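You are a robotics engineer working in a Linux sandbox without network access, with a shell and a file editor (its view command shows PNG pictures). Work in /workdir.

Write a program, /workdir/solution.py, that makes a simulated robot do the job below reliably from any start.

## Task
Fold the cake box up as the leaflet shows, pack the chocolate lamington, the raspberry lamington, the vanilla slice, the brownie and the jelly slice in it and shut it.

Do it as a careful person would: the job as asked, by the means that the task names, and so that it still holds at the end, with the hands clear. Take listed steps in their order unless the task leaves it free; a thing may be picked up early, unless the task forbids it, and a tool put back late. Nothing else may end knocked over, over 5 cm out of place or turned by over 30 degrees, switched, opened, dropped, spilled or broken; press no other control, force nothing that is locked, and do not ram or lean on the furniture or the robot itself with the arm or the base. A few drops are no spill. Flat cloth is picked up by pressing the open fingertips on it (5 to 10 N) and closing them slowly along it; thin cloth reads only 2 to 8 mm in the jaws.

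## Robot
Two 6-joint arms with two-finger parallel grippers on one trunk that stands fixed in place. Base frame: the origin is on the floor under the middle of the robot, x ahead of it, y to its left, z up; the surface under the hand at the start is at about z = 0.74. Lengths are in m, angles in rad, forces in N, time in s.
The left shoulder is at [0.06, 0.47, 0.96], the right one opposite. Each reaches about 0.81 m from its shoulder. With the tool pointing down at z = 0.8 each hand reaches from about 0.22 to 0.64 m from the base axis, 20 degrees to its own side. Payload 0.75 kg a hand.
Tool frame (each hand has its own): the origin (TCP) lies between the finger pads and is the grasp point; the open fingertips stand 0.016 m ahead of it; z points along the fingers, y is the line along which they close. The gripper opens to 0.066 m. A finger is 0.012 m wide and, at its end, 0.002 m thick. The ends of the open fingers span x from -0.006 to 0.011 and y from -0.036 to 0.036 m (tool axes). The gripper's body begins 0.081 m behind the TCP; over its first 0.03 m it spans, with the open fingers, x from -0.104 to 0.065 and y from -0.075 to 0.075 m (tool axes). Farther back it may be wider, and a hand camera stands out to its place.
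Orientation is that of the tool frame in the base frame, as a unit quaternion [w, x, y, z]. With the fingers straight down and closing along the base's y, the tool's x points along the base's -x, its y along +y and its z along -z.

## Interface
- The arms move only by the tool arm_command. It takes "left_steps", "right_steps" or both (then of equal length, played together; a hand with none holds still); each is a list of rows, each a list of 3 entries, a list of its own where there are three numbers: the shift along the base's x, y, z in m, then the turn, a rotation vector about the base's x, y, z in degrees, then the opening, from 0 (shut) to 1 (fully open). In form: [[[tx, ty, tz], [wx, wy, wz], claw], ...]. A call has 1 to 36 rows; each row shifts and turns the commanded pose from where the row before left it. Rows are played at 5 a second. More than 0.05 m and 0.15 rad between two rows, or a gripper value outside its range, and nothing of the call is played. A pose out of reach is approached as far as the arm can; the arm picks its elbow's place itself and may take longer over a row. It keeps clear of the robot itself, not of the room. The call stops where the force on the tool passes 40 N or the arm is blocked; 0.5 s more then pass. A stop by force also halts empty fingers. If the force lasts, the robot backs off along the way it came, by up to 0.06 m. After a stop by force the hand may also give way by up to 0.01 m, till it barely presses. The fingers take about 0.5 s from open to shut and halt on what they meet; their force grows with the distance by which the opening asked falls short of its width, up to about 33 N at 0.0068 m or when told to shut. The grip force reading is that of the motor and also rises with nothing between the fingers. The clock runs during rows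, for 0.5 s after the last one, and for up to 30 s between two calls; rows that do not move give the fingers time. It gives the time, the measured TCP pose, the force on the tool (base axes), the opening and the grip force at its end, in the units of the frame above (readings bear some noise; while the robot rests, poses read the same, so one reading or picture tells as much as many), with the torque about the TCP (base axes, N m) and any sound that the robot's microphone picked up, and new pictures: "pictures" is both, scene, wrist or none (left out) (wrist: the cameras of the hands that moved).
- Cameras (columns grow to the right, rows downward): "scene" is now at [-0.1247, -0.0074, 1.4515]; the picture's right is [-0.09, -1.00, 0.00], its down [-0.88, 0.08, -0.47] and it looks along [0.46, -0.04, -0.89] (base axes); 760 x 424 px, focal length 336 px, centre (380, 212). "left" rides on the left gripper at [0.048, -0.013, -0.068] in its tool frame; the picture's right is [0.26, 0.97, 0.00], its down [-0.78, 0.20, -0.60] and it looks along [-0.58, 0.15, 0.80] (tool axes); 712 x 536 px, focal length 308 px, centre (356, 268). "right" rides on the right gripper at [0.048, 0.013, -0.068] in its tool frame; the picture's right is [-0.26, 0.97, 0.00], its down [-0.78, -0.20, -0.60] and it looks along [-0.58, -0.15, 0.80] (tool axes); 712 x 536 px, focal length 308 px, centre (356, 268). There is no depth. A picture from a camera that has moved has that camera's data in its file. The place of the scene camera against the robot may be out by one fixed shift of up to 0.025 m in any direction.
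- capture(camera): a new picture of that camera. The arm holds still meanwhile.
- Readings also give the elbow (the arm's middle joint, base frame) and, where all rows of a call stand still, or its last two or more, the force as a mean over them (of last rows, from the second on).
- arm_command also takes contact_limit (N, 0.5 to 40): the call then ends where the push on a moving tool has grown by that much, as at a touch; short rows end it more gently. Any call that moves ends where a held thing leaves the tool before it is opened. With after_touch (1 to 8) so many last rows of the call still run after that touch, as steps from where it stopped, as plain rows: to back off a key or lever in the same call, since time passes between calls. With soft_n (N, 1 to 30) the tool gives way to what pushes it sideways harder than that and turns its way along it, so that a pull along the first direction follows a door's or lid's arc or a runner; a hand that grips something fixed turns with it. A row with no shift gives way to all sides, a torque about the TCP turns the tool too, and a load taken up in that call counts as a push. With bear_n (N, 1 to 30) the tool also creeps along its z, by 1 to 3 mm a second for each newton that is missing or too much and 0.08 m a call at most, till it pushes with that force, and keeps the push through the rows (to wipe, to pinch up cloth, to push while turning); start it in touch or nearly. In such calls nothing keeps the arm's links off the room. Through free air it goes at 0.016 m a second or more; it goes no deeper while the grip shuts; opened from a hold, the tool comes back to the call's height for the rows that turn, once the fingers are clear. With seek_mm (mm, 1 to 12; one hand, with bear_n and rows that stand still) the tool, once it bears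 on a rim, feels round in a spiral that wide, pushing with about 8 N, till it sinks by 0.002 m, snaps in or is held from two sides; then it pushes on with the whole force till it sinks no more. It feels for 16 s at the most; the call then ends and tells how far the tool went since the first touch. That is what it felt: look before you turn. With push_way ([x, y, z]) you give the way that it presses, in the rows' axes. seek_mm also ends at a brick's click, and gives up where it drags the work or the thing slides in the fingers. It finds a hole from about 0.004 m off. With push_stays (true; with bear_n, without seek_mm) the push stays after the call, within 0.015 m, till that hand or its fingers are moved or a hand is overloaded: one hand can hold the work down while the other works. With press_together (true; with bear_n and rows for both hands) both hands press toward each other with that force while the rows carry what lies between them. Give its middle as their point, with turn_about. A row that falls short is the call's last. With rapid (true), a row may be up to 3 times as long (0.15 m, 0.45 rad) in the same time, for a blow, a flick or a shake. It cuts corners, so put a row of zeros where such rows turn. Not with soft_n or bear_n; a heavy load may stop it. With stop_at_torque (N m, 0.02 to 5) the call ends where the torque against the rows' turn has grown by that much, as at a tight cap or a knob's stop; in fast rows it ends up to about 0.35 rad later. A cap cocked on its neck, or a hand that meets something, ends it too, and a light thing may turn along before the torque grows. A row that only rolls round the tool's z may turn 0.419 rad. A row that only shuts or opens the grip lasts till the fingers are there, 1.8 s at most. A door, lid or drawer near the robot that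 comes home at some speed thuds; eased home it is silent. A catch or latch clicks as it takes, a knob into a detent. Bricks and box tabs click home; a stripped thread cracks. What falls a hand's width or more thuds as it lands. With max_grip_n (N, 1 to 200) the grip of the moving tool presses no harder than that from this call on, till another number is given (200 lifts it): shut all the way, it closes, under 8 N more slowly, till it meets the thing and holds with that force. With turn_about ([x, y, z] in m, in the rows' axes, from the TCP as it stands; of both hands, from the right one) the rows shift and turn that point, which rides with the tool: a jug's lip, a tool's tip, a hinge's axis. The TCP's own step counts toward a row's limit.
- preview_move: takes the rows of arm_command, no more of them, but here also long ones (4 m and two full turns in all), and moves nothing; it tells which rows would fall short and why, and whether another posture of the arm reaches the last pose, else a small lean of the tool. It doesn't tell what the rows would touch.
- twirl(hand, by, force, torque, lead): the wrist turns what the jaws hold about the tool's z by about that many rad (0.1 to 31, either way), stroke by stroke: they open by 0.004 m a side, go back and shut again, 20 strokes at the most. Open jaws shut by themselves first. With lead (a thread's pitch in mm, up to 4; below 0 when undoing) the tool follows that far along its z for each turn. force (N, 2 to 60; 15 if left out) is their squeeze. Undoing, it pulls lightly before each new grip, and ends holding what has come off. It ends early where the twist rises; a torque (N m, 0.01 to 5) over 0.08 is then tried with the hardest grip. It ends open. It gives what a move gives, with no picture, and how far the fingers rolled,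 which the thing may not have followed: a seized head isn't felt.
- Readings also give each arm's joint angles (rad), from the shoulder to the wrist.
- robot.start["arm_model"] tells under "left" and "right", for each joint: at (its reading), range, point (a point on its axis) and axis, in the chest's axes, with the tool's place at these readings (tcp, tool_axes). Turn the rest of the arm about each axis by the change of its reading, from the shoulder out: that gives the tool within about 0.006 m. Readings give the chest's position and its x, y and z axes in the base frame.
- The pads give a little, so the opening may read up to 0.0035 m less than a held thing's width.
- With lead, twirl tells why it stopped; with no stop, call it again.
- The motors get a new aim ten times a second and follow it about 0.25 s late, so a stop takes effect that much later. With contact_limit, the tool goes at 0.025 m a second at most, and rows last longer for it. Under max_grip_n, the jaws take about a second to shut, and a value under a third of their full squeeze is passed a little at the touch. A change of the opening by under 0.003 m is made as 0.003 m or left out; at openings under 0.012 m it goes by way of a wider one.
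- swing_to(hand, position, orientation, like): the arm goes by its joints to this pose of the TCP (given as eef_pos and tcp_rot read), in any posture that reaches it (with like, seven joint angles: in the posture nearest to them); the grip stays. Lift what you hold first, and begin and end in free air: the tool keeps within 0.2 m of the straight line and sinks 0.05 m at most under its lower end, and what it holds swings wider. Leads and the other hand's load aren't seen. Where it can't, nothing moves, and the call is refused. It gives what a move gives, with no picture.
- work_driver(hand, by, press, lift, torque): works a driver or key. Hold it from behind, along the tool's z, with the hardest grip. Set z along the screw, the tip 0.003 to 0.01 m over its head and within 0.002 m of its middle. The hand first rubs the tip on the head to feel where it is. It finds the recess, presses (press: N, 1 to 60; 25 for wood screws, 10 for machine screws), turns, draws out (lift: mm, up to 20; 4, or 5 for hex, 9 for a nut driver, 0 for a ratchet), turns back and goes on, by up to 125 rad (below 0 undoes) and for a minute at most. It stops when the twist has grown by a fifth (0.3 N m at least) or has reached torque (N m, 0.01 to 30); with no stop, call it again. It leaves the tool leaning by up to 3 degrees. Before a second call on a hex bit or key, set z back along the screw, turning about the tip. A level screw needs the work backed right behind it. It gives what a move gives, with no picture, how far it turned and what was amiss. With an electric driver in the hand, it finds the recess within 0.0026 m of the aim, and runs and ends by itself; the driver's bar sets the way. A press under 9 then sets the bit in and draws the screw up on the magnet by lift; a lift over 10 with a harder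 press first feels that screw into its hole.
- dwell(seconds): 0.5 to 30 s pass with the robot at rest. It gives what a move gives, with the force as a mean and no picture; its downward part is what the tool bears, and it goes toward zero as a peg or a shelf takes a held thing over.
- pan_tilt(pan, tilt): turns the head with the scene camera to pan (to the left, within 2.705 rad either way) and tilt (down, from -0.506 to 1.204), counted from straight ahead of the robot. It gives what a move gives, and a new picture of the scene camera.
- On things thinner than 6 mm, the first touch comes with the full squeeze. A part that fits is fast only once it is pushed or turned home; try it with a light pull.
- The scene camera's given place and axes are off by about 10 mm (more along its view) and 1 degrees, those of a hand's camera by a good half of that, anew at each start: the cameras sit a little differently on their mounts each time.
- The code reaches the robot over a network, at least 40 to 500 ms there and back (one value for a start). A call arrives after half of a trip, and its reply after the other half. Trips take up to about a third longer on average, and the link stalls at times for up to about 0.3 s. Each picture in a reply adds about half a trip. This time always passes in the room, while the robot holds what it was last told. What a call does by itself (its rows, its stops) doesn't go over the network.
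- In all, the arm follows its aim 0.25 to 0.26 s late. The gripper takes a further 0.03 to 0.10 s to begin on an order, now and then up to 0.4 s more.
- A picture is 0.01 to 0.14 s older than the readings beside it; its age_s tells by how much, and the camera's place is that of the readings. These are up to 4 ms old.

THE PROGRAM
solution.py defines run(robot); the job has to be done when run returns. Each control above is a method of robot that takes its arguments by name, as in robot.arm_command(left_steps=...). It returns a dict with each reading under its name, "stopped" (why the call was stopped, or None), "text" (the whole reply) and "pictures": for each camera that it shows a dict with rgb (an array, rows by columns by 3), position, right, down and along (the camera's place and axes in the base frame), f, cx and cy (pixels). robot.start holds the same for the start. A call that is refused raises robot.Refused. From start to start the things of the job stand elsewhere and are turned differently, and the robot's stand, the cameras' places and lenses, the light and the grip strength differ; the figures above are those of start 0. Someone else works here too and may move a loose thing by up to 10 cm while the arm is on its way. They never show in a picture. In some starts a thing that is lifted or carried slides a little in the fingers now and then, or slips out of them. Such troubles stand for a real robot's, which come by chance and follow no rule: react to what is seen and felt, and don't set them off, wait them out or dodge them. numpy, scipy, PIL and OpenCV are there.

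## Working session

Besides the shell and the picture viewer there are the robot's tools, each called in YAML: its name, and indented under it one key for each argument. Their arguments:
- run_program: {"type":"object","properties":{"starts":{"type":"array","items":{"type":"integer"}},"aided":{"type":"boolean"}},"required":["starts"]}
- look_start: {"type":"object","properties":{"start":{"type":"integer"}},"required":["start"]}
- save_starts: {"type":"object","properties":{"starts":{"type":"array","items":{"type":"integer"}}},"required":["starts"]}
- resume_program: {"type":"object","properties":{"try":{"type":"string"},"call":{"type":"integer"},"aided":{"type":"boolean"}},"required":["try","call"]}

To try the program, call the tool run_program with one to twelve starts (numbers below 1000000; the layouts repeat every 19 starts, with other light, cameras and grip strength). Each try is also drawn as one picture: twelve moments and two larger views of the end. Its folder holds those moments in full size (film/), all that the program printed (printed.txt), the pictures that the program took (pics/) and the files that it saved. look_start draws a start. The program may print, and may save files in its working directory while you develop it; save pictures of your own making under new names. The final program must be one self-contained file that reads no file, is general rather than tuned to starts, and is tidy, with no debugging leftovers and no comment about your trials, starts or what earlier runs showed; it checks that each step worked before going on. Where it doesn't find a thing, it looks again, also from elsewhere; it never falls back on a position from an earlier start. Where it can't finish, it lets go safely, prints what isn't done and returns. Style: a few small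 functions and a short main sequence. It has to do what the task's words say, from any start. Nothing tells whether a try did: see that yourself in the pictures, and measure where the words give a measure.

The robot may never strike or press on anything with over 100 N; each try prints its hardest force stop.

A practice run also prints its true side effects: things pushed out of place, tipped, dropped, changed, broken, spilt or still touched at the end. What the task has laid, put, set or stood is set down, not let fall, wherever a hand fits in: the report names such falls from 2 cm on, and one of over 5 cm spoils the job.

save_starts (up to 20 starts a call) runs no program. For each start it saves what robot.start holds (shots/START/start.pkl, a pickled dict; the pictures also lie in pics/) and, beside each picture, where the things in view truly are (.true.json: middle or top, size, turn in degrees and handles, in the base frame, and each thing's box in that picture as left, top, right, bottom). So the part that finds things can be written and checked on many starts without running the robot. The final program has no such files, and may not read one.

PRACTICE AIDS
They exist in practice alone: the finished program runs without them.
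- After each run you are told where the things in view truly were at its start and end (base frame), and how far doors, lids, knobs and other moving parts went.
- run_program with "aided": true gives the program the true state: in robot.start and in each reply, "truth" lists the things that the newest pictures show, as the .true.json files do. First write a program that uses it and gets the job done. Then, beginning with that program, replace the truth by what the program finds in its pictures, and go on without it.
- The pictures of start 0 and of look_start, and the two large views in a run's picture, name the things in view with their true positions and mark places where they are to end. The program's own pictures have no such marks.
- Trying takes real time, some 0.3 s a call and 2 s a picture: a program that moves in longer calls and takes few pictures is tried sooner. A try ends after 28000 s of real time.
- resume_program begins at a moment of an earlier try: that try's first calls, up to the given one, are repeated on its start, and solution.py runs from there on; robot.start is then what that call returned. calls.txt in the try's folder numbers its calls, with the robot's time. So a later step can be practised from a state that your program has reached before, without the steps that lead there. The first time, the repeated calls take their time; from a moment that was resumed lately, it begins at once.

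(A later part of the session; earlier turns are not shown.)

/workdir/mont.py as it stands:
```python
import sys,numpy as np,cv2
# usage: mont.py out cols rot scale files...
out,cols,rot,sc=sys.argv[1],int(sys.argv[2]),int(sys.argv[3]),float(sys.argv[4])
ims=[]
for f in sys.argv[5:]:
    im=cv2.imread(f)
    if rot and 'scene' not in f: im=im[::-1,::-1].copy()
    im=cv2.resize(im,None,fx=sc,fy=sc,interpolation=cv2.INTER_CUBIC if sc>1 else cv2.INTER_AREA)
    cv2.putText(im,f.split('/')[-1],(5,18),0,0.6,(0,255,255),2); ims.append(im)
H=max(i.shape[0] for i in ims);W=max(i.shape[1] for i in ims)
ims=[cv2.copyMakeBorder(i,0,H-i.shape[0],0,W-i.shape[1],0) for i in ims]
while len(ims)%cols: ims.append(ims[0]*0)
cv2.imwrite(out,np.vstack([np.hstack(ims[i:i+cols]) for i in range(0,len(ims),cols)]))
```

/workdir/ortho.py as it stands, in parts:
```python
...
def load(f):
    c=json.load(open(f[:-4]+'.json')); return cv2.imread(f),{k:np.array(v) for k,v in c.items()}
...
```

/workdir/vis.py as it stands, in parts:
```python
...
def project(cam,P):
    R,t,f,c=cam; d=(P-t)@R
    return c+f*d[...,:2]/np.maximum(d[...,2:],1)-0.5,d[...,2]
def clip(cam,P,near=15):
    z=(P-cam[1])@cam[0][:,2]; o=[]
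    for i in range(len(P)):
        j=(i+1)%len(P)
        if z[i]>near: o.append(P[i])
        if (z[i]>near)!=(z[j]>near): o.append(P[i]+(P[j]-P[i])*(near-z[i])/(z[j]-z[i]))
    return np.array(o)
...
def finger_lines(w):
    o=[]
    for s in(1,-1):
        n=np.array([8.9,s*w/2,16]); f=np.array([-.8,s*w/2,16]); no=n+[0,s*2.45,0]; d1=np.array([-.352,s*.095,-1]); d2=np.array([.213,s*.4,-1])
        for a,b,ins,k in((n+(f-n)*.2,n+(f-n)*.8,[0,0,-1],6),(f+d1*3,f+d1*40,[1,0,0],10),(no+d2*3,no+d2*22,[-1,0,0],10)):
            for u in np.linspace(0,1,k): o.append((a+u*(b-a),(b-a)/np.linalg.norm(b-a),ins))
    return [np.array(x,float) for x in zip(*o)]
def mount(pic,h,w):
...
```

```bash
cd /workdir && grep -A1 "^RS" runs/022_start8/printed.txt | cut -c1-420; grep -m3 "body" runs/022_start8/printed.txt | cut -c1-330
```

```text
RS 25 (57.3 g0 F18 T-0.3 o4 z4.6/10.1 -0.0) n11 (57.8 g0 F16 T-0.3 o6 z4.3/3.8 -0.0)
    (0.0 g19 F15 T0.2 o-23 z4.1/4.1 -0.0) (59.5 g0 F-0 T0.0 o7 z4.9/4.0 0.0) 0.0
RS 25 (56.8 g0 F23 T-0.2 o3 z2.6/8.5 -0.0) n8 (60.2 g3 F19 T0.8 o8 z2.9/4.1 0.0)
    (0.0 g21 F14 T0.2 o-15 z5.1/5.1 -0.0) (60.0 g0 F0 T-0.1 o15 z5.5/5.1 -0.0) -0.0
RS 25 (56.5 g0 F24 T-0.6 o3 z2.8/8.3 -0.0) n8 (60.2 g4 F21 T0.9 o7 z2.9/4.2 0.0)
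    (0.0 g20 F17 T0.2 o-16 z5.2/5.2 -0.1) (59.7 g0 F1 T-0.1 o14 z5.6/5.4 -0.1) -0.1
70 servo l: [ -87.5 -116.8   20.6] [-147.  -116.6   15.5] e[0. 0. 0.] F[0 0 1] w59.7 g0 box[0 0 2] y-9 t0  |left hand out of reach, approached as far as the arm can: row 1 (row 1: the arm would meet the robot's body; short by 0.006 m and 0.017 rad)
71 servo l: [ -87.6 -116.8   20.5] [-147.1 -116.5   15.4] e[0. 0. 0.] F[ 1 -1  3] w59.7 g0 box[0 0 2] y-9 t0  |left hand out of reach, approached as far as the arm can: row 1 (row 1: the arm would meet the robot's body; short by 0.005 m and 0.017 rad)
73  l: [ -87.6 -116.9   19.2] [-147.1 -116.8   14. ] e[0. 0. 0.] F[ 1 -1  2] w59.7 g0 box[0 0 2] y-9 t0  |left hand out of reach, approached as far as the arm can: row 1 (row 1: the arm would meet the robot's body; short by 0.008 m and 0.017 rad)
```

```bash
cd /workdir && ls runs/022_start8/see*| head -6; python3 mont.py a.png 2 1 0.8 $(ls runs/022_start8/see* | head -4)
```

```text
runs/022_start8/see_002.png
runs/022_start8/see_006.png
runs/022_start8/see_026.png
runs/022_start8/see_030.png
runs/022_start8/see_047.png
runs/022_start8/see_051.png
```

View /workdir/a.png

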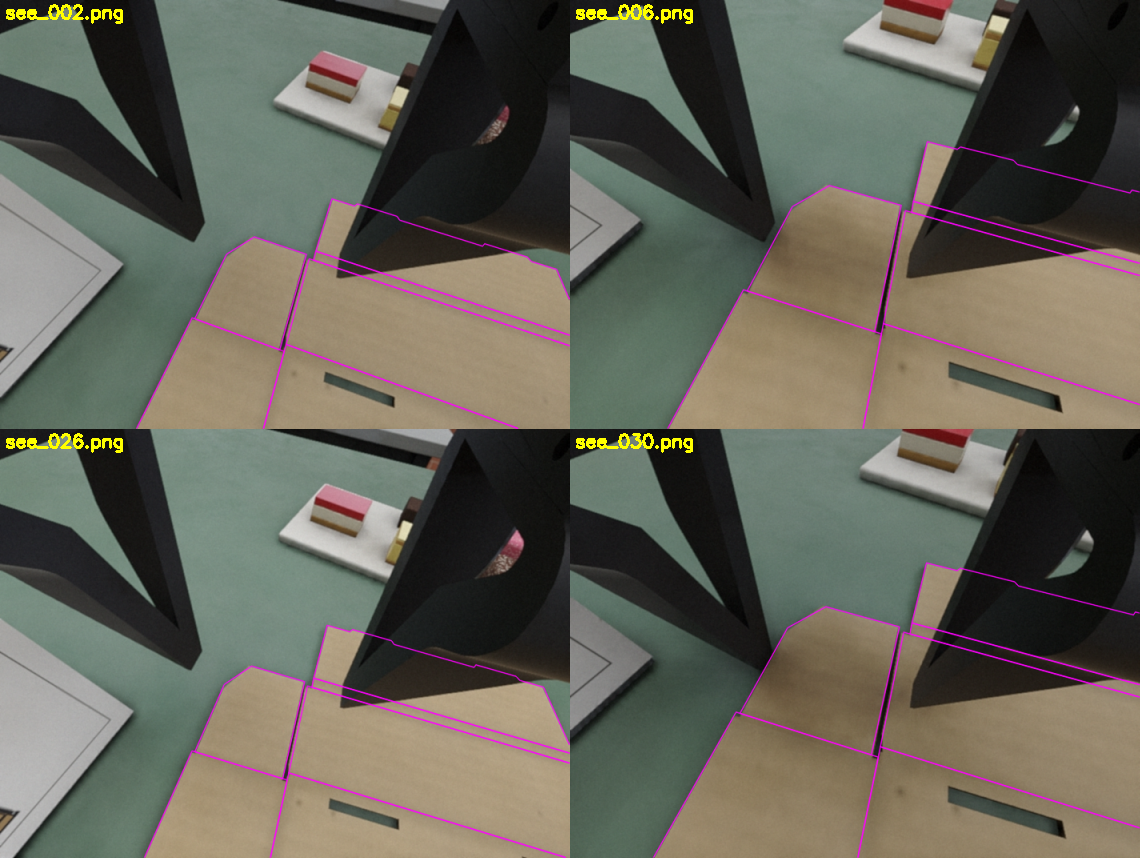

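```bash
cd /workdir && cat > ov.py <<'E'
import pickle,sys,json,cv2,numpy as np
from vis import *
st=pickle.load(open('shots/8/start.pkl','rb'))
pic=st['pictures']['left']; R,t=mount(pic,'left',st['left_width']*1000); print(t,Rot.from_matrix(R).as_rotvec())
ims=[]
for f,w in(('runs/022_start8/pics/002_left.png',None),('runs/022_start8/pics/006_left.png',57.3),('runs/022_start8/pics/030_left.png',59.5)):
    pass
import glob
fs=sorted(glob.glob('runs/022_start8/pics/*left.png')); print(fs[:6])
for rgb,w in((pic['rgb'][...,::-1],66),(cv2.imread(fs[2]),57.3),(cv2.imread(fs[4]),59.6)):
    im=cv2.resize(rgb,None,fx=3,fy=3,interpolation=cv2.INTER_CUBIC); im=np.clip(im*1.6,0,255).astype(np.uint8)
    uv=project((R,t,pic['f'],np.array([pic['cx'],pic['cy']])),finger_lines(w)[0])[0]
    for p in uv: cv2.circle(im,tuple(np.round(p*3+1).astype(int)),2,(0,0,255),-1)
    ims.append(im[450:950,600:1600][::-1,::-1])
cv2.imwrite('a.png',np.vstack(ims))
E
python3 ov.py
```

```text
[ 47.52330696 -19.48284723 -69.86969457] [-0.54126773 -0.41368005  1.26388039]
['runs/022_start8/pics/000_left.png', 'runs/022_start8/pics/002_left.png', 'runs/022_start8/pics/007_left.png', 'runs/022_start8/pics/030_left.png', 'runs/022_start8/pics/035_left.png', 'runs/022_start8/pics/055_left.png']
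```

View /workdir/a.png

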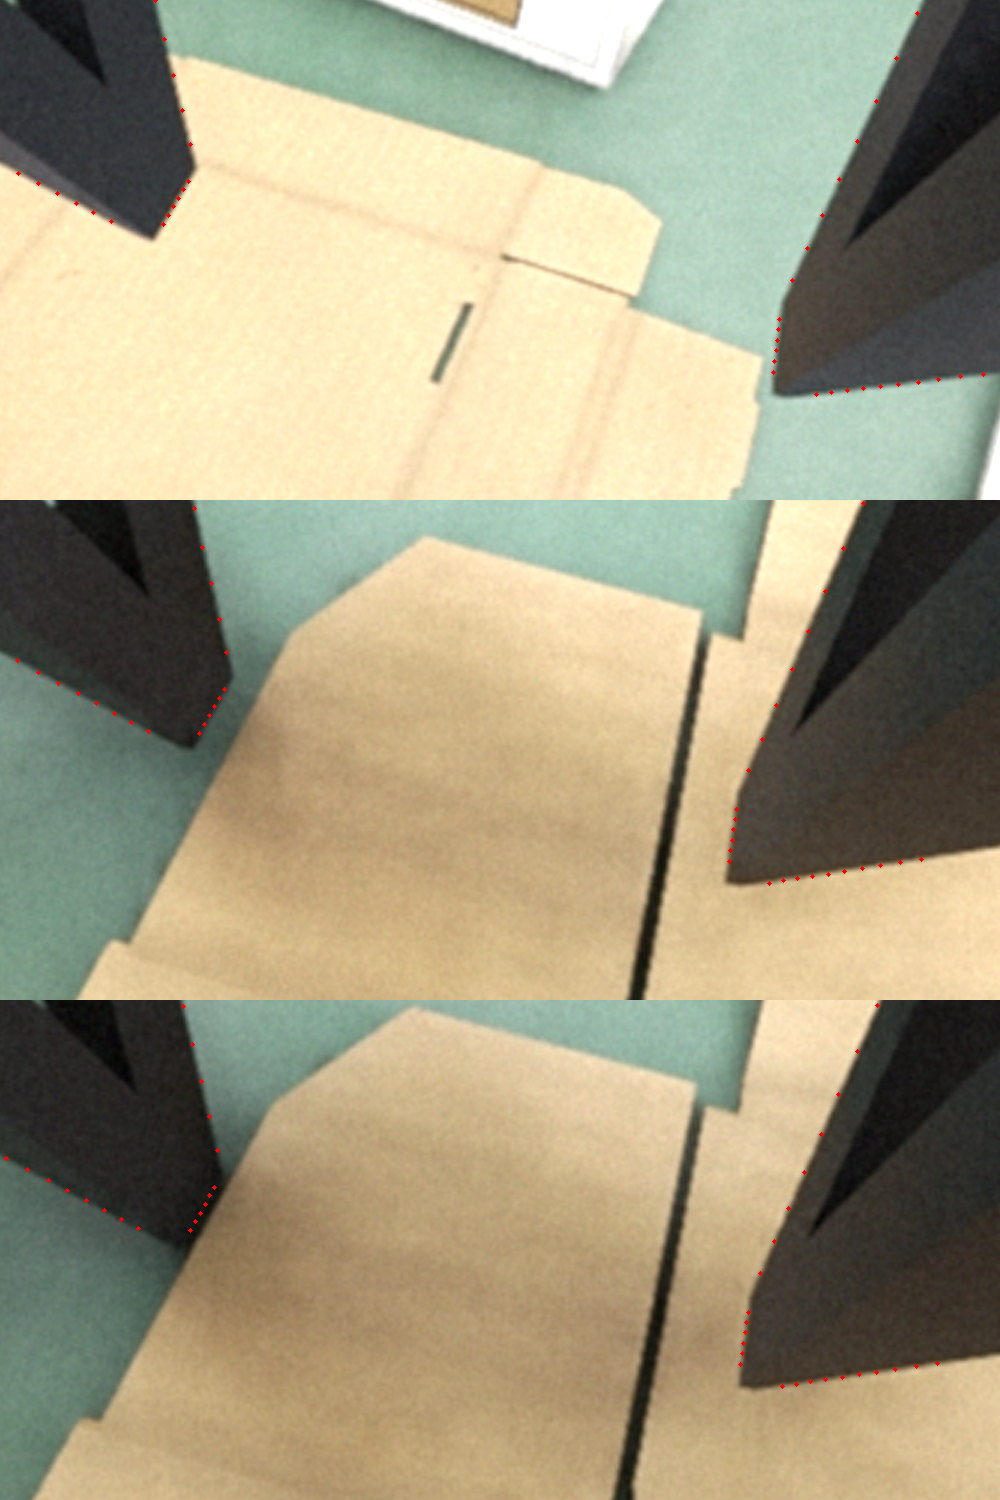

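```bash
cd /workdir; ls; wc -l *.py
```

```text
a.png
an1.py
an2.py
an3.py
an4.py
an5.py
b.png
exp.py
fits.pkl
flat_raw.png
kin.py
last.sh
m0.png
m1.png
mk.sh
mont.py
ortho.py
ov.py
parts.py
pics
pinch.py
rect.py
runs
shots
show_starts.py
solution.py
start0
tipfit.py
vis.py
xlib.py
xlib2.py
   15 an1.py
   15 an2.py
   25 an3.py
   33 an4.py
   11 an5.py
   28 exp.py
   24 kin.py
   13 mont.py
   21 ortho.py
   15 ov.py
   24 parts.py
   25 pinch.py
    8 rect.py
   18 show_starts.py
  311 solution.py
   57 tipfit.py
  132 vis.py
   69 xlib.py
   57 xlib2.py
  901 total
```

```bash
cd /workdir; cat xlib.py xlib2.py pinch.py exp.py mk.sh last.sh mont.py
```

```text
import numpy as np, pickle, time
from scipy.spatial.transform import Rotation as Rot
np.set_printoptions(precision=1,suppress=True,linewidth=200)
def quat(q): return Rot.from_quat([q[1],q[2],q[3],q[0]])
def RX(a): return Rot.from_euler('x',a,degrees=True)
def RY(a): return Rot.from_euler('y',a,degrees=True)
def RZ(a): return Rot.from_euler('z',a,degrees=True)
DOWN=Rot.from_matrix(np.diag([-1.,1,-1]))
V=lambda *a: np.array(a,float)
SHORT={'right side':'RS','left side':'LS','front wall':'FW','wall top':'WT','inner wall':'IW','back wall':'BW','lid':'LID','lid flap':'FL','right front ear':'RFE','left front ear':'LFE','right back ear':'RBE','left back ear':'LBE','right lid wing':'RW','left lid wing':'LW'}
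class B:
    def __init__(s,robot):
        s.r=robot; s.last=robot.start; s.n=0
        s.cmd={h:[np.array(s.last[h+'_eef_pos']),quat(s.last[h+'_tcp_rot']),min(1,s.last[h+'_width']/0.066)] for h in('left','right')}
        s.T={}; s.rec=[]; s.upd()
    def upd(s):
        s.seen=[]
        for t in s.last.get('truth',[]): s.T[t['name']]=t; s.seen.append(t['name'])
    def box(s):
        t=s.T['cake box']; return np.array(t['centre'][:2]+[0.74]),RZ(t['yaw'])
    def W(s,x,y,z):
        c,R=s.frame; return c+R.apply(V(x,y,z)/1000)
    def rows(s,h,wps,step,ang):
        p0,R0,g0=s.cmd[h]; rows=[]
        for p,R,g in wps:
            d=np.array(p)-p0; w=(R*R0.inv()).as_rotvec()
            n=int(max(1,np.ceil(np.linalg.norm(d)/step-1e-6),np.ceil(np.linalg.norm(w)/ang)))
            rows+=[[list(d/n),list(np.degrees(w/n)),float(g0+(g-g0)*(i+1)/n)] for i in range(n)]
            p0,R0,g0=np.array(p),R,g
        s.cmd[h]=[p0,R0,g0]
        return rows
    def path(s,left=None,right=None,step=0.03,ang=0.12,tag='',**k):
        rows={h:s.rows(h,w,step,ang) for h,w in(('left',left),('right',right)) if w}
        n=max(len(r) for r in rows.values())
        for h,r in rows.items(): r+=[[[0,0,0],[0,0,0],s.cmd[h][2]]]*(n-len(r))
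        for i in range(0,n,36):
            kk=dict(k)
            if i+36<n: kk.pop('pictures',None)
            s.last=s.r.arm_command(**{h+'_steps':r[i:i+36] for h,r in rows.items()},**kk); s.n+=1
            if s.last['stopped']: break
        if 'commanded pose is now the measured' in s.last['text'] or 'out of reach' in s.last['text'] or s.last['stopped']:
            for h in rows: s.cmd[h][:2]=s.pos(h),s.rot(h)
        s.upd(); s.keep(tag); s.log(tag,list(rows)); return s.last
    def go(s,h,p,R=None,g=None,**k):
        return s.path(**{h:[(p,R if R is not None else s.cmd[h][1],g if g is not None else s.cmd[h][2])]},**k)
    def pos(s,h): return np.array(s.last[h+'_eef_pos'])
    def rot(s,h): return quat(s.last[h+'_tcp_rot'])
    def log(s,tag,hs):
        o=f'{s.n} {tag} '
        for h in hs:
            c,R=getattr(s,'frame',(V(0,0,0),RZ(0)))
            o+=f"{h[0]}: p{R.inv().apply(s.pos(h)-c)*1000} e{R.inv().apply(s.pos(h)-s.cmd[h][0])*1000} F{R.inv().apply(s.last[h+'_force'])} w{s.last[h+'_width']*1000:.1f} "
        t=s.T.get('cake box')
        if t:
            c,R=getattr(s,'frame',(V(0,0,0),RZ(0)))
            o+=f"box{R.inv().apply(np.array(t['centre'])-c)*1000} y{t['yaw']:.0f} t{t['tilt']} "
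        o+=' '.join(f"{SHORT[n[9:]]}={s.T[n]['now']:.1f}" for n in s.seen if n[9:] in SHORT and abs(s.T[n]['now'])>0.25)
        for l in s.last['text'].split('\n'):
            if not l.startswith(('time_s','left_','right_','chest','head pan','left joints allow','right joints allow')): o+=' |'+l[:170]
        if not getattr(s,'quiet',0) or '|' in o: print(o)
    def keep(s,tag):
        d={k:v for k,v in s.last.items()}
        d['tag']=tag; d['cmd']={h:(c[0].copy(),c[1].as_matrix(),c[2]) for h,c in s.cmd.items()}; d['T']=dict(s.T)
        s.rec.append(d)
    def save(s):
        pickle.dump({'start':s.r.start,'rec':s.rec},open('rec.pkl','wb'))
    def cap(s,cam):
        r=s.r.capture(camera=cam); s.n+=1
        s.last={**s.last,**r}; s.upd(); s.keep('cap'); return r
class X(B):
    """experiments with vision: poses in the box frame, mm"""
    def __init__(s,robot):
        super().__init__(robot); s.frame=s.box(); s.M={}; s.C={}; s.k=0
        for h in('left','right'):
            if h in robot.start['pictures']: s.M[h]=mount(robot.start['pictures'][h],h,robot.start[h+'_width']*1000)
            c,R=s.frame; s.C[h]=(R.inv(),-R.inv().apply(c)*1000)
    def ang(s): return {SHORT[n[9:]]:t['now'] for n,t in s.T.items() if n[9:] in SHORT}
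    def true(s,h):
        Q,t=s.C[h]; return Q.apply(s.pos(h)*1000)+t,Q*s.rot(h)
    def tips(s,h):
        p,R=s.true(h); w=s.last[h+'_width']*1000
        return [p+R.apply(V(4,k*w/2,16)) for k in(1,-1)]
    def see(s,h,new=True,update=True):
        if new: s.cap(h)
        pic=s.last['pictures'][h]
        if h not in s.M: s.M[h]=mount(pic,h,s.last[h+'_width']*1000)
        mR,mt=s.M[h]; p,R=s.true(h); R=R.as_matrix()
        cam,x,q=fit(cardness(pic['rgb']),(R@mR,p+R@mt,pic['f'],V(pic['cx'],pic['cy'])),s.ang())
        cv2.imwrite(f'see_{s.n:03d}.png',draw(pic['rgb'],cam,s.ang()))
        Rt=cam[0]@mR.T; pt=cam[1]-Rt@mt; Q=Rot.from_matrix(Rt)*s.rot(h).inv()
        old=s.C[h]; s.C[h]=(Q,pt-Q.apply(s.pos(h)*1000))
        if not getattr(s,'quiet',0): print('  see',h[0],'tips',*s.tips(h),'z',Rt[:,2].round(2).tolist(),q[0],round(q[1],2))
        if not update: s.C[h]=old
    def P(s,h,p,R,w):
        Q,t=s.C[h]; return Q.inv().apply(V(*p)-t)/1000,Q.inv()*R,w/66
    def tip(s,h,p,R,w,k):
        return s.P(h,V(*p)-R.apply(V(4,k*w/2,16)),R,w)
    def servo(s,h,goal,n=2,**k):
        s.path(**{h:[goal]},**k)
        for i in range(n):
            e=goal[0]-s.pos(h)
            if np.linalg.norm(e)<0.001: break
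            s.go(h,s.cmd[h][0]+e,goal[1]*s.rot(h).inv()*s.cmd[h][1],tag='servo')
    def rel(s,h,d=(0,0,0),Q=None,about=None,w=None):
        """next command: shift d (box mm), turn Q about a point (box mm) that rides with the tool"""
        C,t=s.C[h]; p,R,g=s.cmd[h]; p=p+C.inv().apply(V(*d))/1000
        if Q is not None:
            Qb=C.inv()*Q*C; r=C.inv().apply(s.true(h)[0]-V(*about))/1000
            p=p+Qb.apply(r)-r; R=Qb*R
        return p,R,g if w is None else w/66
    def log(s,tag,hs):
        o=f'{s.n} {tag} '
        for h in hs:
            Q=s.C[h][0] if hasattr(s,'C') else RZ(0)
            a,b=s.tips(h)
            o+=f"{h[0]}: {a} {b} e{Q.apply(s.pos(h)-s.cmd[h][0])*1000} F{np.round(Q.apply(s.last[h+'_force'])).astype(int)} w{s.last[h+'_width']*1000:.1f} g{s.last[h+'_grasp_force']:.0f} "
        t=s.T.get('cake box'); c,R=s.frame
        o+=f"box{np.round(R.inv().apply(np.array(t['centre'])-c)*1000).astype(int)} y{t['yaw']:.0f} t{t['tilt']} "
        o+=' '.join(f"{SHORT[n[9:]]}={s.T[n]['now']:.1f}" for n in s.seen if n[9:] in SHORT and abs(s.T[n]['now'])>0.9)
        for l in s.last['text'].split('\n'):
            if not l.startswith(('time_s','left_','right_','chest','head pan','left joints allow','right joints allow','stops so far')): o+=' |'+l[:170]
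        if not getattr(s,'quiet',0) or '|' in o: print(o)
    def reframe(s):
        """follow the true box; the hands' corrections stay as they are in the world"""
        c0,R0=s.frame; c1,R1=s.box(); s.frame=(c1,R1)
        for h,(Q,t) in s.C.items(): s.C[h]=(R1.inv()*R0*Q,R1.inv().apply(R0.apply(t)+(c0-c1)*1000))
def pinch(b,h,name,pt,psi,grip,seq,press=16):
    """psi: yaw of the outward direction (0 = -y)"""
    Z=RZ(psi); out=Z.apply(V(0,-1,0)); ax=Z.apply(V(1,0,0)); Q=lambda a: Rot.from_rotvec(np.radians(a)*ax)
    k=-1; R=Q(5.5)*Z*DOWN
    if abs(psi)>100 or psi==90: k=1; R=Q(5.5)*Z*RZ(180)*DOWN
    i=0 if k<0 else 1
    tq=lambda: b.C[h][0].apply(b.last[h+'_wrist_torque'])@ax
    b.reframe(); p=V(*pt,0)
    b.path(**{h:[b.tip(h,p+5*out+V(0,0,60),R,66,k)]}); b.see(h)
    b.servo(h,b.tip(h,p+3.5*out+V(0,0,10),R,66,k)); b.see(h)
    b.servo(h,b.tip(h,p+1*out+V(0,0,5),R,66,k))
    b.path(**{h:[b.rel(h,(0,0,-press))]},step=.004,tag='press')
    st=lambda: f' ({b.last[h+"_width"]*1000:.1f} g{b.last[h+"_grasp_force"]:.0f} F{b.last[h+"_force"][2]:.0f} T{tq():.1f} o{(b.tips(h)[1-i]-p)@out:.0f} z{b.tips(h)[1-i][2]:.1f}/{b.tips(h)[i][2]:.1f} {b.ang()[name]:.1f})'
    o=f'{name} {grip}'+st(); t0=tq()
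    for n in range(12):
        b.path(**{h:[b.rel(h,(0,0,0),Q(-.5),b.true(h)[0]+V(0,0,-16))]}); t0=min(t0,tq())
        if tq()>t0+0.45: break
    o+=f' n{n}'+st()
    b.path(**{h:[b.rel(h,w=0)]},tag='close',max_grip_n=grip); o+='\n   '+st()
    for a in seq:
        b.path(**{h:[b.rel(h,(0,0,0),Q(-a),b.tips(h)[i],w=0)]},ang=.06,tag='tilt'); o+=st()
        if b.last[h+'_grasp_force']<2.5 or b.last[h+'_width']<.04: break
    b.path(**{h:[b.rel(h,(0,0,0),w=66)]},tag='open'); o+=st()
    b.path(**{h:[b.rel(h,V(0,0,60),w=66)]},tag='up')
    print(o,b.ang()[name]); return b.ang()[name]
def slit(b,h,name,sx,y,w,press,seq,grip=25):
    out=V(sx,0,0); ax=V(0,-sx,0); Q=lambda a: Rot.from_rotvec(np.radians(-a)*ax)   # a>0 leans outward
    k=sx; R=Q(6)*RZ(-90)*DOWN; i=1 if k>0 else 0
    tq=lambda: -b.C[h][0].apply(b.last[h+'_wrist_torque'])@ax
    b.reframe(); p=V(143*sx,y,0)
    b.path(**{h:[b.tip(h,p+5*out+V(0,0,60),R,w,k)]},max_grip_n=200); b.see(h)
    b.servo(h,b.tip(h,p+3.5*out+V(0,0,10),R,w,k)); b.see(h)
    b.servo(h,b.tip(h,p+1*out+V(0,0,5),R,w,k),n=1)
    b.path(**{h:[b.rel(h,(0,0,-press))]},step=.004,tag='press')
    st=lambda: f' ({b.last[h+"_width"]*1000:.1f} g{b.last[h+"_grasp_force"]:.0f} F{b.last[h+"_force"][2]:.0f} T{tq():.1f} o{(b.tips(h)[1-i]-p)@out:.0f} z{b.tips(h)[1-i][2]:.1f}/{b.tips(h)[i][2]:.1f} {b.ang()[name]:.1f})'
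    o=f'{name} {grip}'+st(); t0=tq()
    for n in range(12):
        b.path(**{h:[b.rel(h,(0,0,0),Q(-.5),b.true(h)[0]+V(0,0,-16))]}); t0=min(t0,tq())
        if tq()>t0+0.4: break
    o+=f' n{n}'+st()
    b.path(**{h:[b.rel(h,w=0)]},tag='close',max_grip_n=grip); o+='\n   '+st()
    for a in seq:
        if b.last[h+'_grasp_force']<2.5 or b.last[h+'_width']<.04: break
        b.path(**{h:[b.rel(h,(0,0,0),Q(-a),b.tips(h)[i],w=0)]},ang=.06,tag='tilt'); o+=st()
    b.path(**{h:[b.rel(h,(0,0,0),w=60)]},tag='open'); o+=st()
    b.path(**{h:[b.rel(h,V(0,0,60),w=60)]},tag='up')
    print(o,b.ang()[name]); return b.ang()[name]
def run(robot):
    b=X(robot); h='left'; b.quiet=1
    for press in(16,20,20):
        if slit(b,h,'RS',1,-118,58,press,[5,10,15,15])>3: break
    for press in(16,20,20):
        if slit(b,h,'LS',-1,-118,58,press,[5,10,15,15])>3: break
cat xlib.py vis.py xlib2.py pinch.py exp.py > solution.py; python3 -c "import solution"
#!/bin/bash
# last.sh cam from to cols scale : montage of the newest run's pictures
P=$(ls -d runs/* | sort | tail -1)/pics
python3 mont.py a.png ${4:-2} 1 ${5:-1} $(ls $P/*$1*.png | sed -n "$2,$3p")
import sys,numpy as np,cv2
# usage: mont.py out cols rot scale files...
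out,cols,rot,sc=sys.argv[1],int(sys.argv[2]),int(sys.argv[3]),float(sys.argv[4])
ims=[]
for f in sys.argv[5:]:
    im=cv2.imread(f)
    if rot and 'scene' not in f: im=im[::-1,::-1].copy()
    im=cv2.resize(im,None,fx=sc,fy=sc,interpolation=cv2.INTER_CUBIC if sc>1 else cv2.INTER_AREA)
    cv2.putText(im,f.split('/')[-1],(5,18),0,0.6,(0,255,255),2); ims.append(im)
H=max(i.shape[0] for i in ims);W=max(i.shape[1] for i in ims)
ims=[cv2.copyMakeBorder(i,0,H-i.shape[0],0,W-i.shape[1],0) for i in ims]
while len(ims)%cols: ims.append(ims[0]*0)
cv2.imwrite(out,np.vstack([np.hstack(ims[i:i+cols]) for i in range(0,len(ims),cols)]))
```

```bash
cd /workdir; cat vis.py kin.py
```

```text
import numpy as np, cv2
from scipy.spatial.transform import Rotation as Rot
from scipy.ndimage import map_coordinates
def rect(x0,x1,y0,y1): return [(x0,y0),(x1,y0),(x1,y1),(x0,y1)]
def mirror(P): return [(-x,y) for x,y in P][::-1]
def sym(P): return P+mirror(P)
def make():
    side=rect(91.5,144.5,-93,93)
    fe=[(94,-93),(94,-152),(131,-152),(143,-134),(143,-93)]
    be=[(x,-y) for x,y in fe][::-1]
    wing=[(87,153),(97,157),(108,166),(119,182),(129,204),(129,310),(87,327)]
    return dict(
     base=(None,None,None,rect(-91.5,91.5,-96.5,96.5)),
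     RS=('base',(91.5,0),(0,-1),side), LS=('base',(-91.5,0),(0,1),mirror(side)),
     RFE=('RS',(0,-93),(-1,0),fe), LFE=('LS',(0,-93),(-1,0),mirror(fe)),
     RBE=('RS',(0,93),(1,0),be), LBE=('LS',(0,93),(1,0),mirror(be)),
     FW=('base',(0,-96.5),(-1,0),rect(-91.5,91.5,-149.5,-96.5)),
     WT=('FW',(0,-149.5),(-1,0),rect(-88.5,88.5,-156.5,-149.5)),
     IW=('WT',(0,-156.5),(-1,0),sym([(32,-205.7),(34,-208.7),(66,-208.7),(68,-205.7),(86.5,-205.7),(88.5,-156.5)])),
     BW=('base',(0,96.5),(1,0),rect(-91.5,91.5,96.5,150)),
     LID=('BW',(0,150),(1,0),rect(-87,87,150,333)),
     FL=('LID',(0,333),(1,0),sym([(78,333),(67,377)])),
     RW=('LID',(87,0),(0,-1),wing), LW=('LID',(-87,0),(0,1),mirror(wing)))
PANELS=make()
def frames(ang):
    F={}
    for n,(par,pt,ax,_) in PANELS.items():
        if par is None: F[n]=(np.eye(3),np.array([0,0,1.5])); continue
        Q=Rot.from_rotvec(np.radians(ang.get(n,0))*np.array([*ax,0.])).as_matrix(); p=np.array([*pt,0.])
        R,t=F[par]; F[n]=(R@Q,t+R@(p-Q@p))
    return F
def samples(step=6):
    out=[]
    for n,(_,_,_,P) in PANELS.items():
        P=np.array(P,float)
        for a,b in zip(P,np.roll(P,-1,0)):
            L=np.linalg.norm(b-a); k=int(L//step)
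            for u in (np.arange(k)+.5)/max(k,1):
                for z in(-1.5,1.5): out.append((list(PANELS).index(n),*(a+u*(b-a)),z,*((b-a)/L),0))
    return np.array(out)
S=samples()
def points(ang,S):
    F=frames(ang); R=np.array([F[n][0] for n in PANELS])[S[:,0].astype(int)]; t=np.array([F[n][1] for n in PANELS])[S[:,0].astype(int)]
    return np.einsum('nij,nj->ni',R,S[:,1:4])+t,np.einsum('nij,nj->ni',R,S[:,4:7])
def project(cam,P):
    R,t,f,c=cam; d=(P-t)@R
    return c+f*d[...,:2]/np.maximum(d[...,2:],1)-0.5,d[...,2]
def clip(cam,P,near=15):
    z=(P-cam[1])@cam[0][:,2]; o=[]
    for i in range(len(P)):
        j=(i+1)%len(P)
        if z[i]>near: o.append(P[i])
        if (z[i]>near)!=(z[j]>near): o.append(P[i]+(P[j]-P[i])*(near-z[i])/(z[j]-z[i]))
    return np.array(o)
def silhouette(cam,ang,shape):
    M=np.zeros(shape,np.uint8); F=frames(ang)
    for n,(_,_,_,P) in PANELS.items():
        for z in(-1.5,0,1.5):
            Q=clip(cam,np.c_[P,np.full(len(P),z)]@F[n][0].T+F[n][1])
            if len(Q)>2: cv2.fillPoly(M,[np.round(project(cam,Q)[0]*16).astype(np.int32)],1,shift=4)
    return M
def cardness(rgb):
    im=cv2.GaussianBlur(rgb.astype(np.float32),(0,0),0.8)+1
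    a=np.log(im[...,0]/im[...,1]); b=np.log(im[...,1]/im[...,2]); v=im.mean(2)
    g=(a<-0.06)&(b>0.0)&(v>50); k=(a>0.03)&(a<0.35)&(b>0.15)&(b<0.5)&(v>80)
    a0,a1=np.median(a[g]),np.median(a[k]); v1=np.median(v[k])
    c=np.clip((a-a0)/(a1-a0)*2-1,-1,1)
    c[(c>0)&(b<0.13)]=0; c[v<0.42*v1]=0
    return c
def moved(cam,x):
    R,t,f,c=cam; return (Rot.from_rotvec(x[:3]).as_matrix()@R,t+x[3:6],f,c)
def fit(C,cam0,ang,sig=(0.08,10),ranges=(40,40,25,25,15,10,6,4,4)):
    x=np.zeros(6); H,Wd=C.shape
    for rg in ranges:
        cam=moved(cam0,x); P,T=points(ang,S); uv,z=project(cam,P); t=project(cam,P+T*.5)[0]-uv
        n=np.c_[t[:,1],-t[:,0]]/np.linalg.norm(t,axis=1)[:,None]
        M=silhouette(cam,ang,C.shape)
        at=lambda I,p,o=0: map_coordinates(I,[p[...,1],p[...,0]],order=o,mode='nearest')
        a,b=at(M,uv+1.2*n).astype(int),at(M,uv-1.2*n).astype(int)
        n*=np.where(a>b,-1,1)[:,None]
        ok=(a!=b)&(z>20)&(uv>3).all(1)&(uv<[Wd-4,H-4]).all(1)&(at(M,uv+4*n)==0)
        uv,n,P=uv[ok],n[ok],P[ok]
        w=max(3,rg//4); s=np.arange(-rg-w,rg+w+1)
        prof=at(C,uv[:,None]+s[None,:,None]*n[:,None],1); cs=np.c_[np.zeros(len(uv)),np.cumsum(prof,1)]
        i=np.arange(w,len(s)-w); sc=np.minimum(cs[:,i]-cs[:,i-w],cs[:,i+1]-cs[:,i+1+w])/w
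        gr=((cs[:,i]-cs[:,i-w])+(cs[:,i+1]-cs[:,i+1+w]))/(2*w)
        j=(np.where(sc>0.4,gr,-1)-0.1*np.abs(s[i])/rg).argmax(1); r=np.arange(len(j)); good=sc[r,j]>0.4
        k=i[j]; d=s[k]+0.5*(cs[r,k+3]-cs[r,k-2])
        uv,n,P,d=uv[good],n[good],P[good],d[good]
        J=np.stack([((project(moved(cam0,x+e),P)[0]-uv)*n).sum(1)/e.sum() for e in np.diag([1e-4]*3+[.01]*3)],1)
        Pi=np.diag([sig[0]**-2]*3+[sig[1]**-2]*3); dx=np.zeros(6)
        for _ in range(6):
            res=d-J@dx; c=max(1,rg/6); wt=1/(1+(res/c)**2)/c**2/4
            dx=np.linalg.solve(J.T@(J*wt[:,None])+Pi,J.T@(wt*d)-Pi@x)
        x+=dx
    return moved(cam0,x),x,(len(d),np.median(np.abs(res)))
def camera(pic,centre,yaw):
    Q=Rot.from_euler('z',yaw,degrees=True).as_matrix()
    R=Rot.from_matrix(np.c_[pic['right'],pic['down'],pic['along']]).as_matrix()
    return (Q.T@R,Q.T@(np.array(pic['position'])-centre)*1000,pic['f'],np.array([pic['cx'],pic['cy']]))
def draw(rgb,cam,ang):
    im=np.ascontiguousarray(rgb[...,::-1]); F=frames(ang)
    for n,(_,_,_,P) in PANELS.items():
        Q=clip(cam,np.c_[P,np.full(len(P),1.5)]@F[n][0].T+F[n][1])
        if len(Q)>2: cv2.polylines(im,[np.round(project(cam,Q)[0]*16).astype(np.int32)],True,(255,0,255),1,cv2.LINE_AA,shift=4)
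    return im
def finger_lines(w):
    o=[]
    for s in(1,-1):
        n=np.array([8.9,s*w/2,16]); f=np.array([-.8,s*w/2,16]); no=n+[0,s*2.45,0]; d1=np.array([-.352,s*.095,-1]); d2=np.array([.213,s*.4,-1])
        for a,b,ins,k in((n+(f-n)*.2,n+(f-n)*.8,[0,0,-1],6),(f+d1*3,f+d1*40,[1,0,0],10),(no+d2*3,no+d2*22,[-1,0,0],10)):
            for u in np.linspace(0,1,k): o.append((a+u*(b-a),(b-a)/np.linalg.norm(b-a),ins))
    return [np.array(x,float) for x in zip(*o)]
def mount(pic,h,w):
    s=1 if h=='left' else -1
    R=Rot.from_matrix([[s*0.2562,-0.776,-0.5763],[0.9666,s*0.2056,s*0.153],[0,-0.5963,0.8028]]).as_matrix(); t0=np.array([47.5,-12.5*s,-67.7])
    L=finger_lines(w); I=cv2.GaussianBlur(pic['rgb'].astype(np.float32).mean(2),(0,0),.7); c=np.array([pic['cx'],pic['cy']])
    at=lambda I,p: map_coordinates(I,[p[...,1],p[...,0]],order=1,mode='nearest')
    def geo(R,t):
        cam=(R,t[...,None,:],pic['f'],c); uv=project(cam,L[0])[0]; T=project(cam,L[0]+L[1]*.1)[0]-uv
        n=np.stack([T[...,1],-T[...,0]],-1); n/=np.linalg.norm(n,axis=-1,keepdims=True)
        return uv,-n*np.sign(((project(cam,L[0]+L[2]*.1)[0]-uv)*n).sum(-1))[...,None]
    k=np.arange(-16,16.1,2); T=t0+np.stack(np.meshgrid(k,k,k),-1).reshape(-1,3)
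    uv,n=geo(R,T); B=cv2.GaussianBlur(np.clip(I,60,100),(0,0),3)
    x=np.r_[0,0,0,T[(at(B,uv+6*n)-at(B,uv-6*n)).sum(1).argmax()]-t0]
    from scipy.optimize import least_squares
    mv=lambda x:(Rot.from_rotvec(x[:3]).as_matrix()@R,t0+x[3:])
    for rg in(10,4):
        uv,n=geo(*mv(x)); s=np.arange(-rg,rg+.1,.25); P=uv[:,None]+s[:,None]*n[:,None]
        G=at(I,P+n[:,None])-at(I,P-n[:,None]); j=G.argmax(1); r=np.arange(len(j)); e=P[r,j]; ok=G[r,j]>15
        x=least_squares(lambda x:np.r_[((geo(*mv(x))[0]-e)*n).sum(1)*ok,x[:3]/.01,x[3:]/12],x,loss='soft_l1',x_scale=[.01]*3+[1]*3).x
    return mv(x)
import numpy as np
from scipy.spatial.transform import Rotation as Rot
J6=[0,1,3,4,5,6]
def quat(q): return Rot.from_quat([q[1],q[2],q[3],q[0]])
class Kin:
    def __init__(s,start,h):
        m=start['arm_model'][h]; c=np.array(start['chest position'])
        s.at=np.array(m['at'])[J6]; s.pt=np.array(m['point'])[J6]+c; s.ax=np.array(m['axis'])[J6]; s.ax/=np.linalg.norm(s.ax,axis=1)[:,None]
        s.p0=np.array(m['tcp'])+c; s.R0=Rot.from_matrix(np.array(m['tool_axes']).T).as_matrix(); s.range=np.array(m['range'])[J6]
    def fk(s,q):
        R=np.eye(3); t=np.zeros(3); A=[];P=[]
        for i in range(6):
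            A.append(R@s.ax[i]); P.append(R@s.pt[i]+t)
            Q=Rot.from_rotvec(s.ax[i]*(q[i]-s.at[i])).as_matrix()
            t=t+R@(s.pt[i]-Q@s.pt[i]); R=R@Q
        p=R@s.p0+t; A=np.array(A);P=np.array(P)
        return p,R@s.R0,np.vstack([np.cross(A,p-P).T,A.T])
    def ik(s,p,R,q):
        q=np.array(q,float)
        for _ in range(30):
            p1,R1,J=s.fk(q); e=np.r_[p-p1,Rot.from_matrix(R@R1.T).as_rotvec()]
            if np.abs(e).max()<1e-6: break
            q+=np.linalg.solve(J.T@J+1e-5*np.eye(6),J.T@e)
        return q
```

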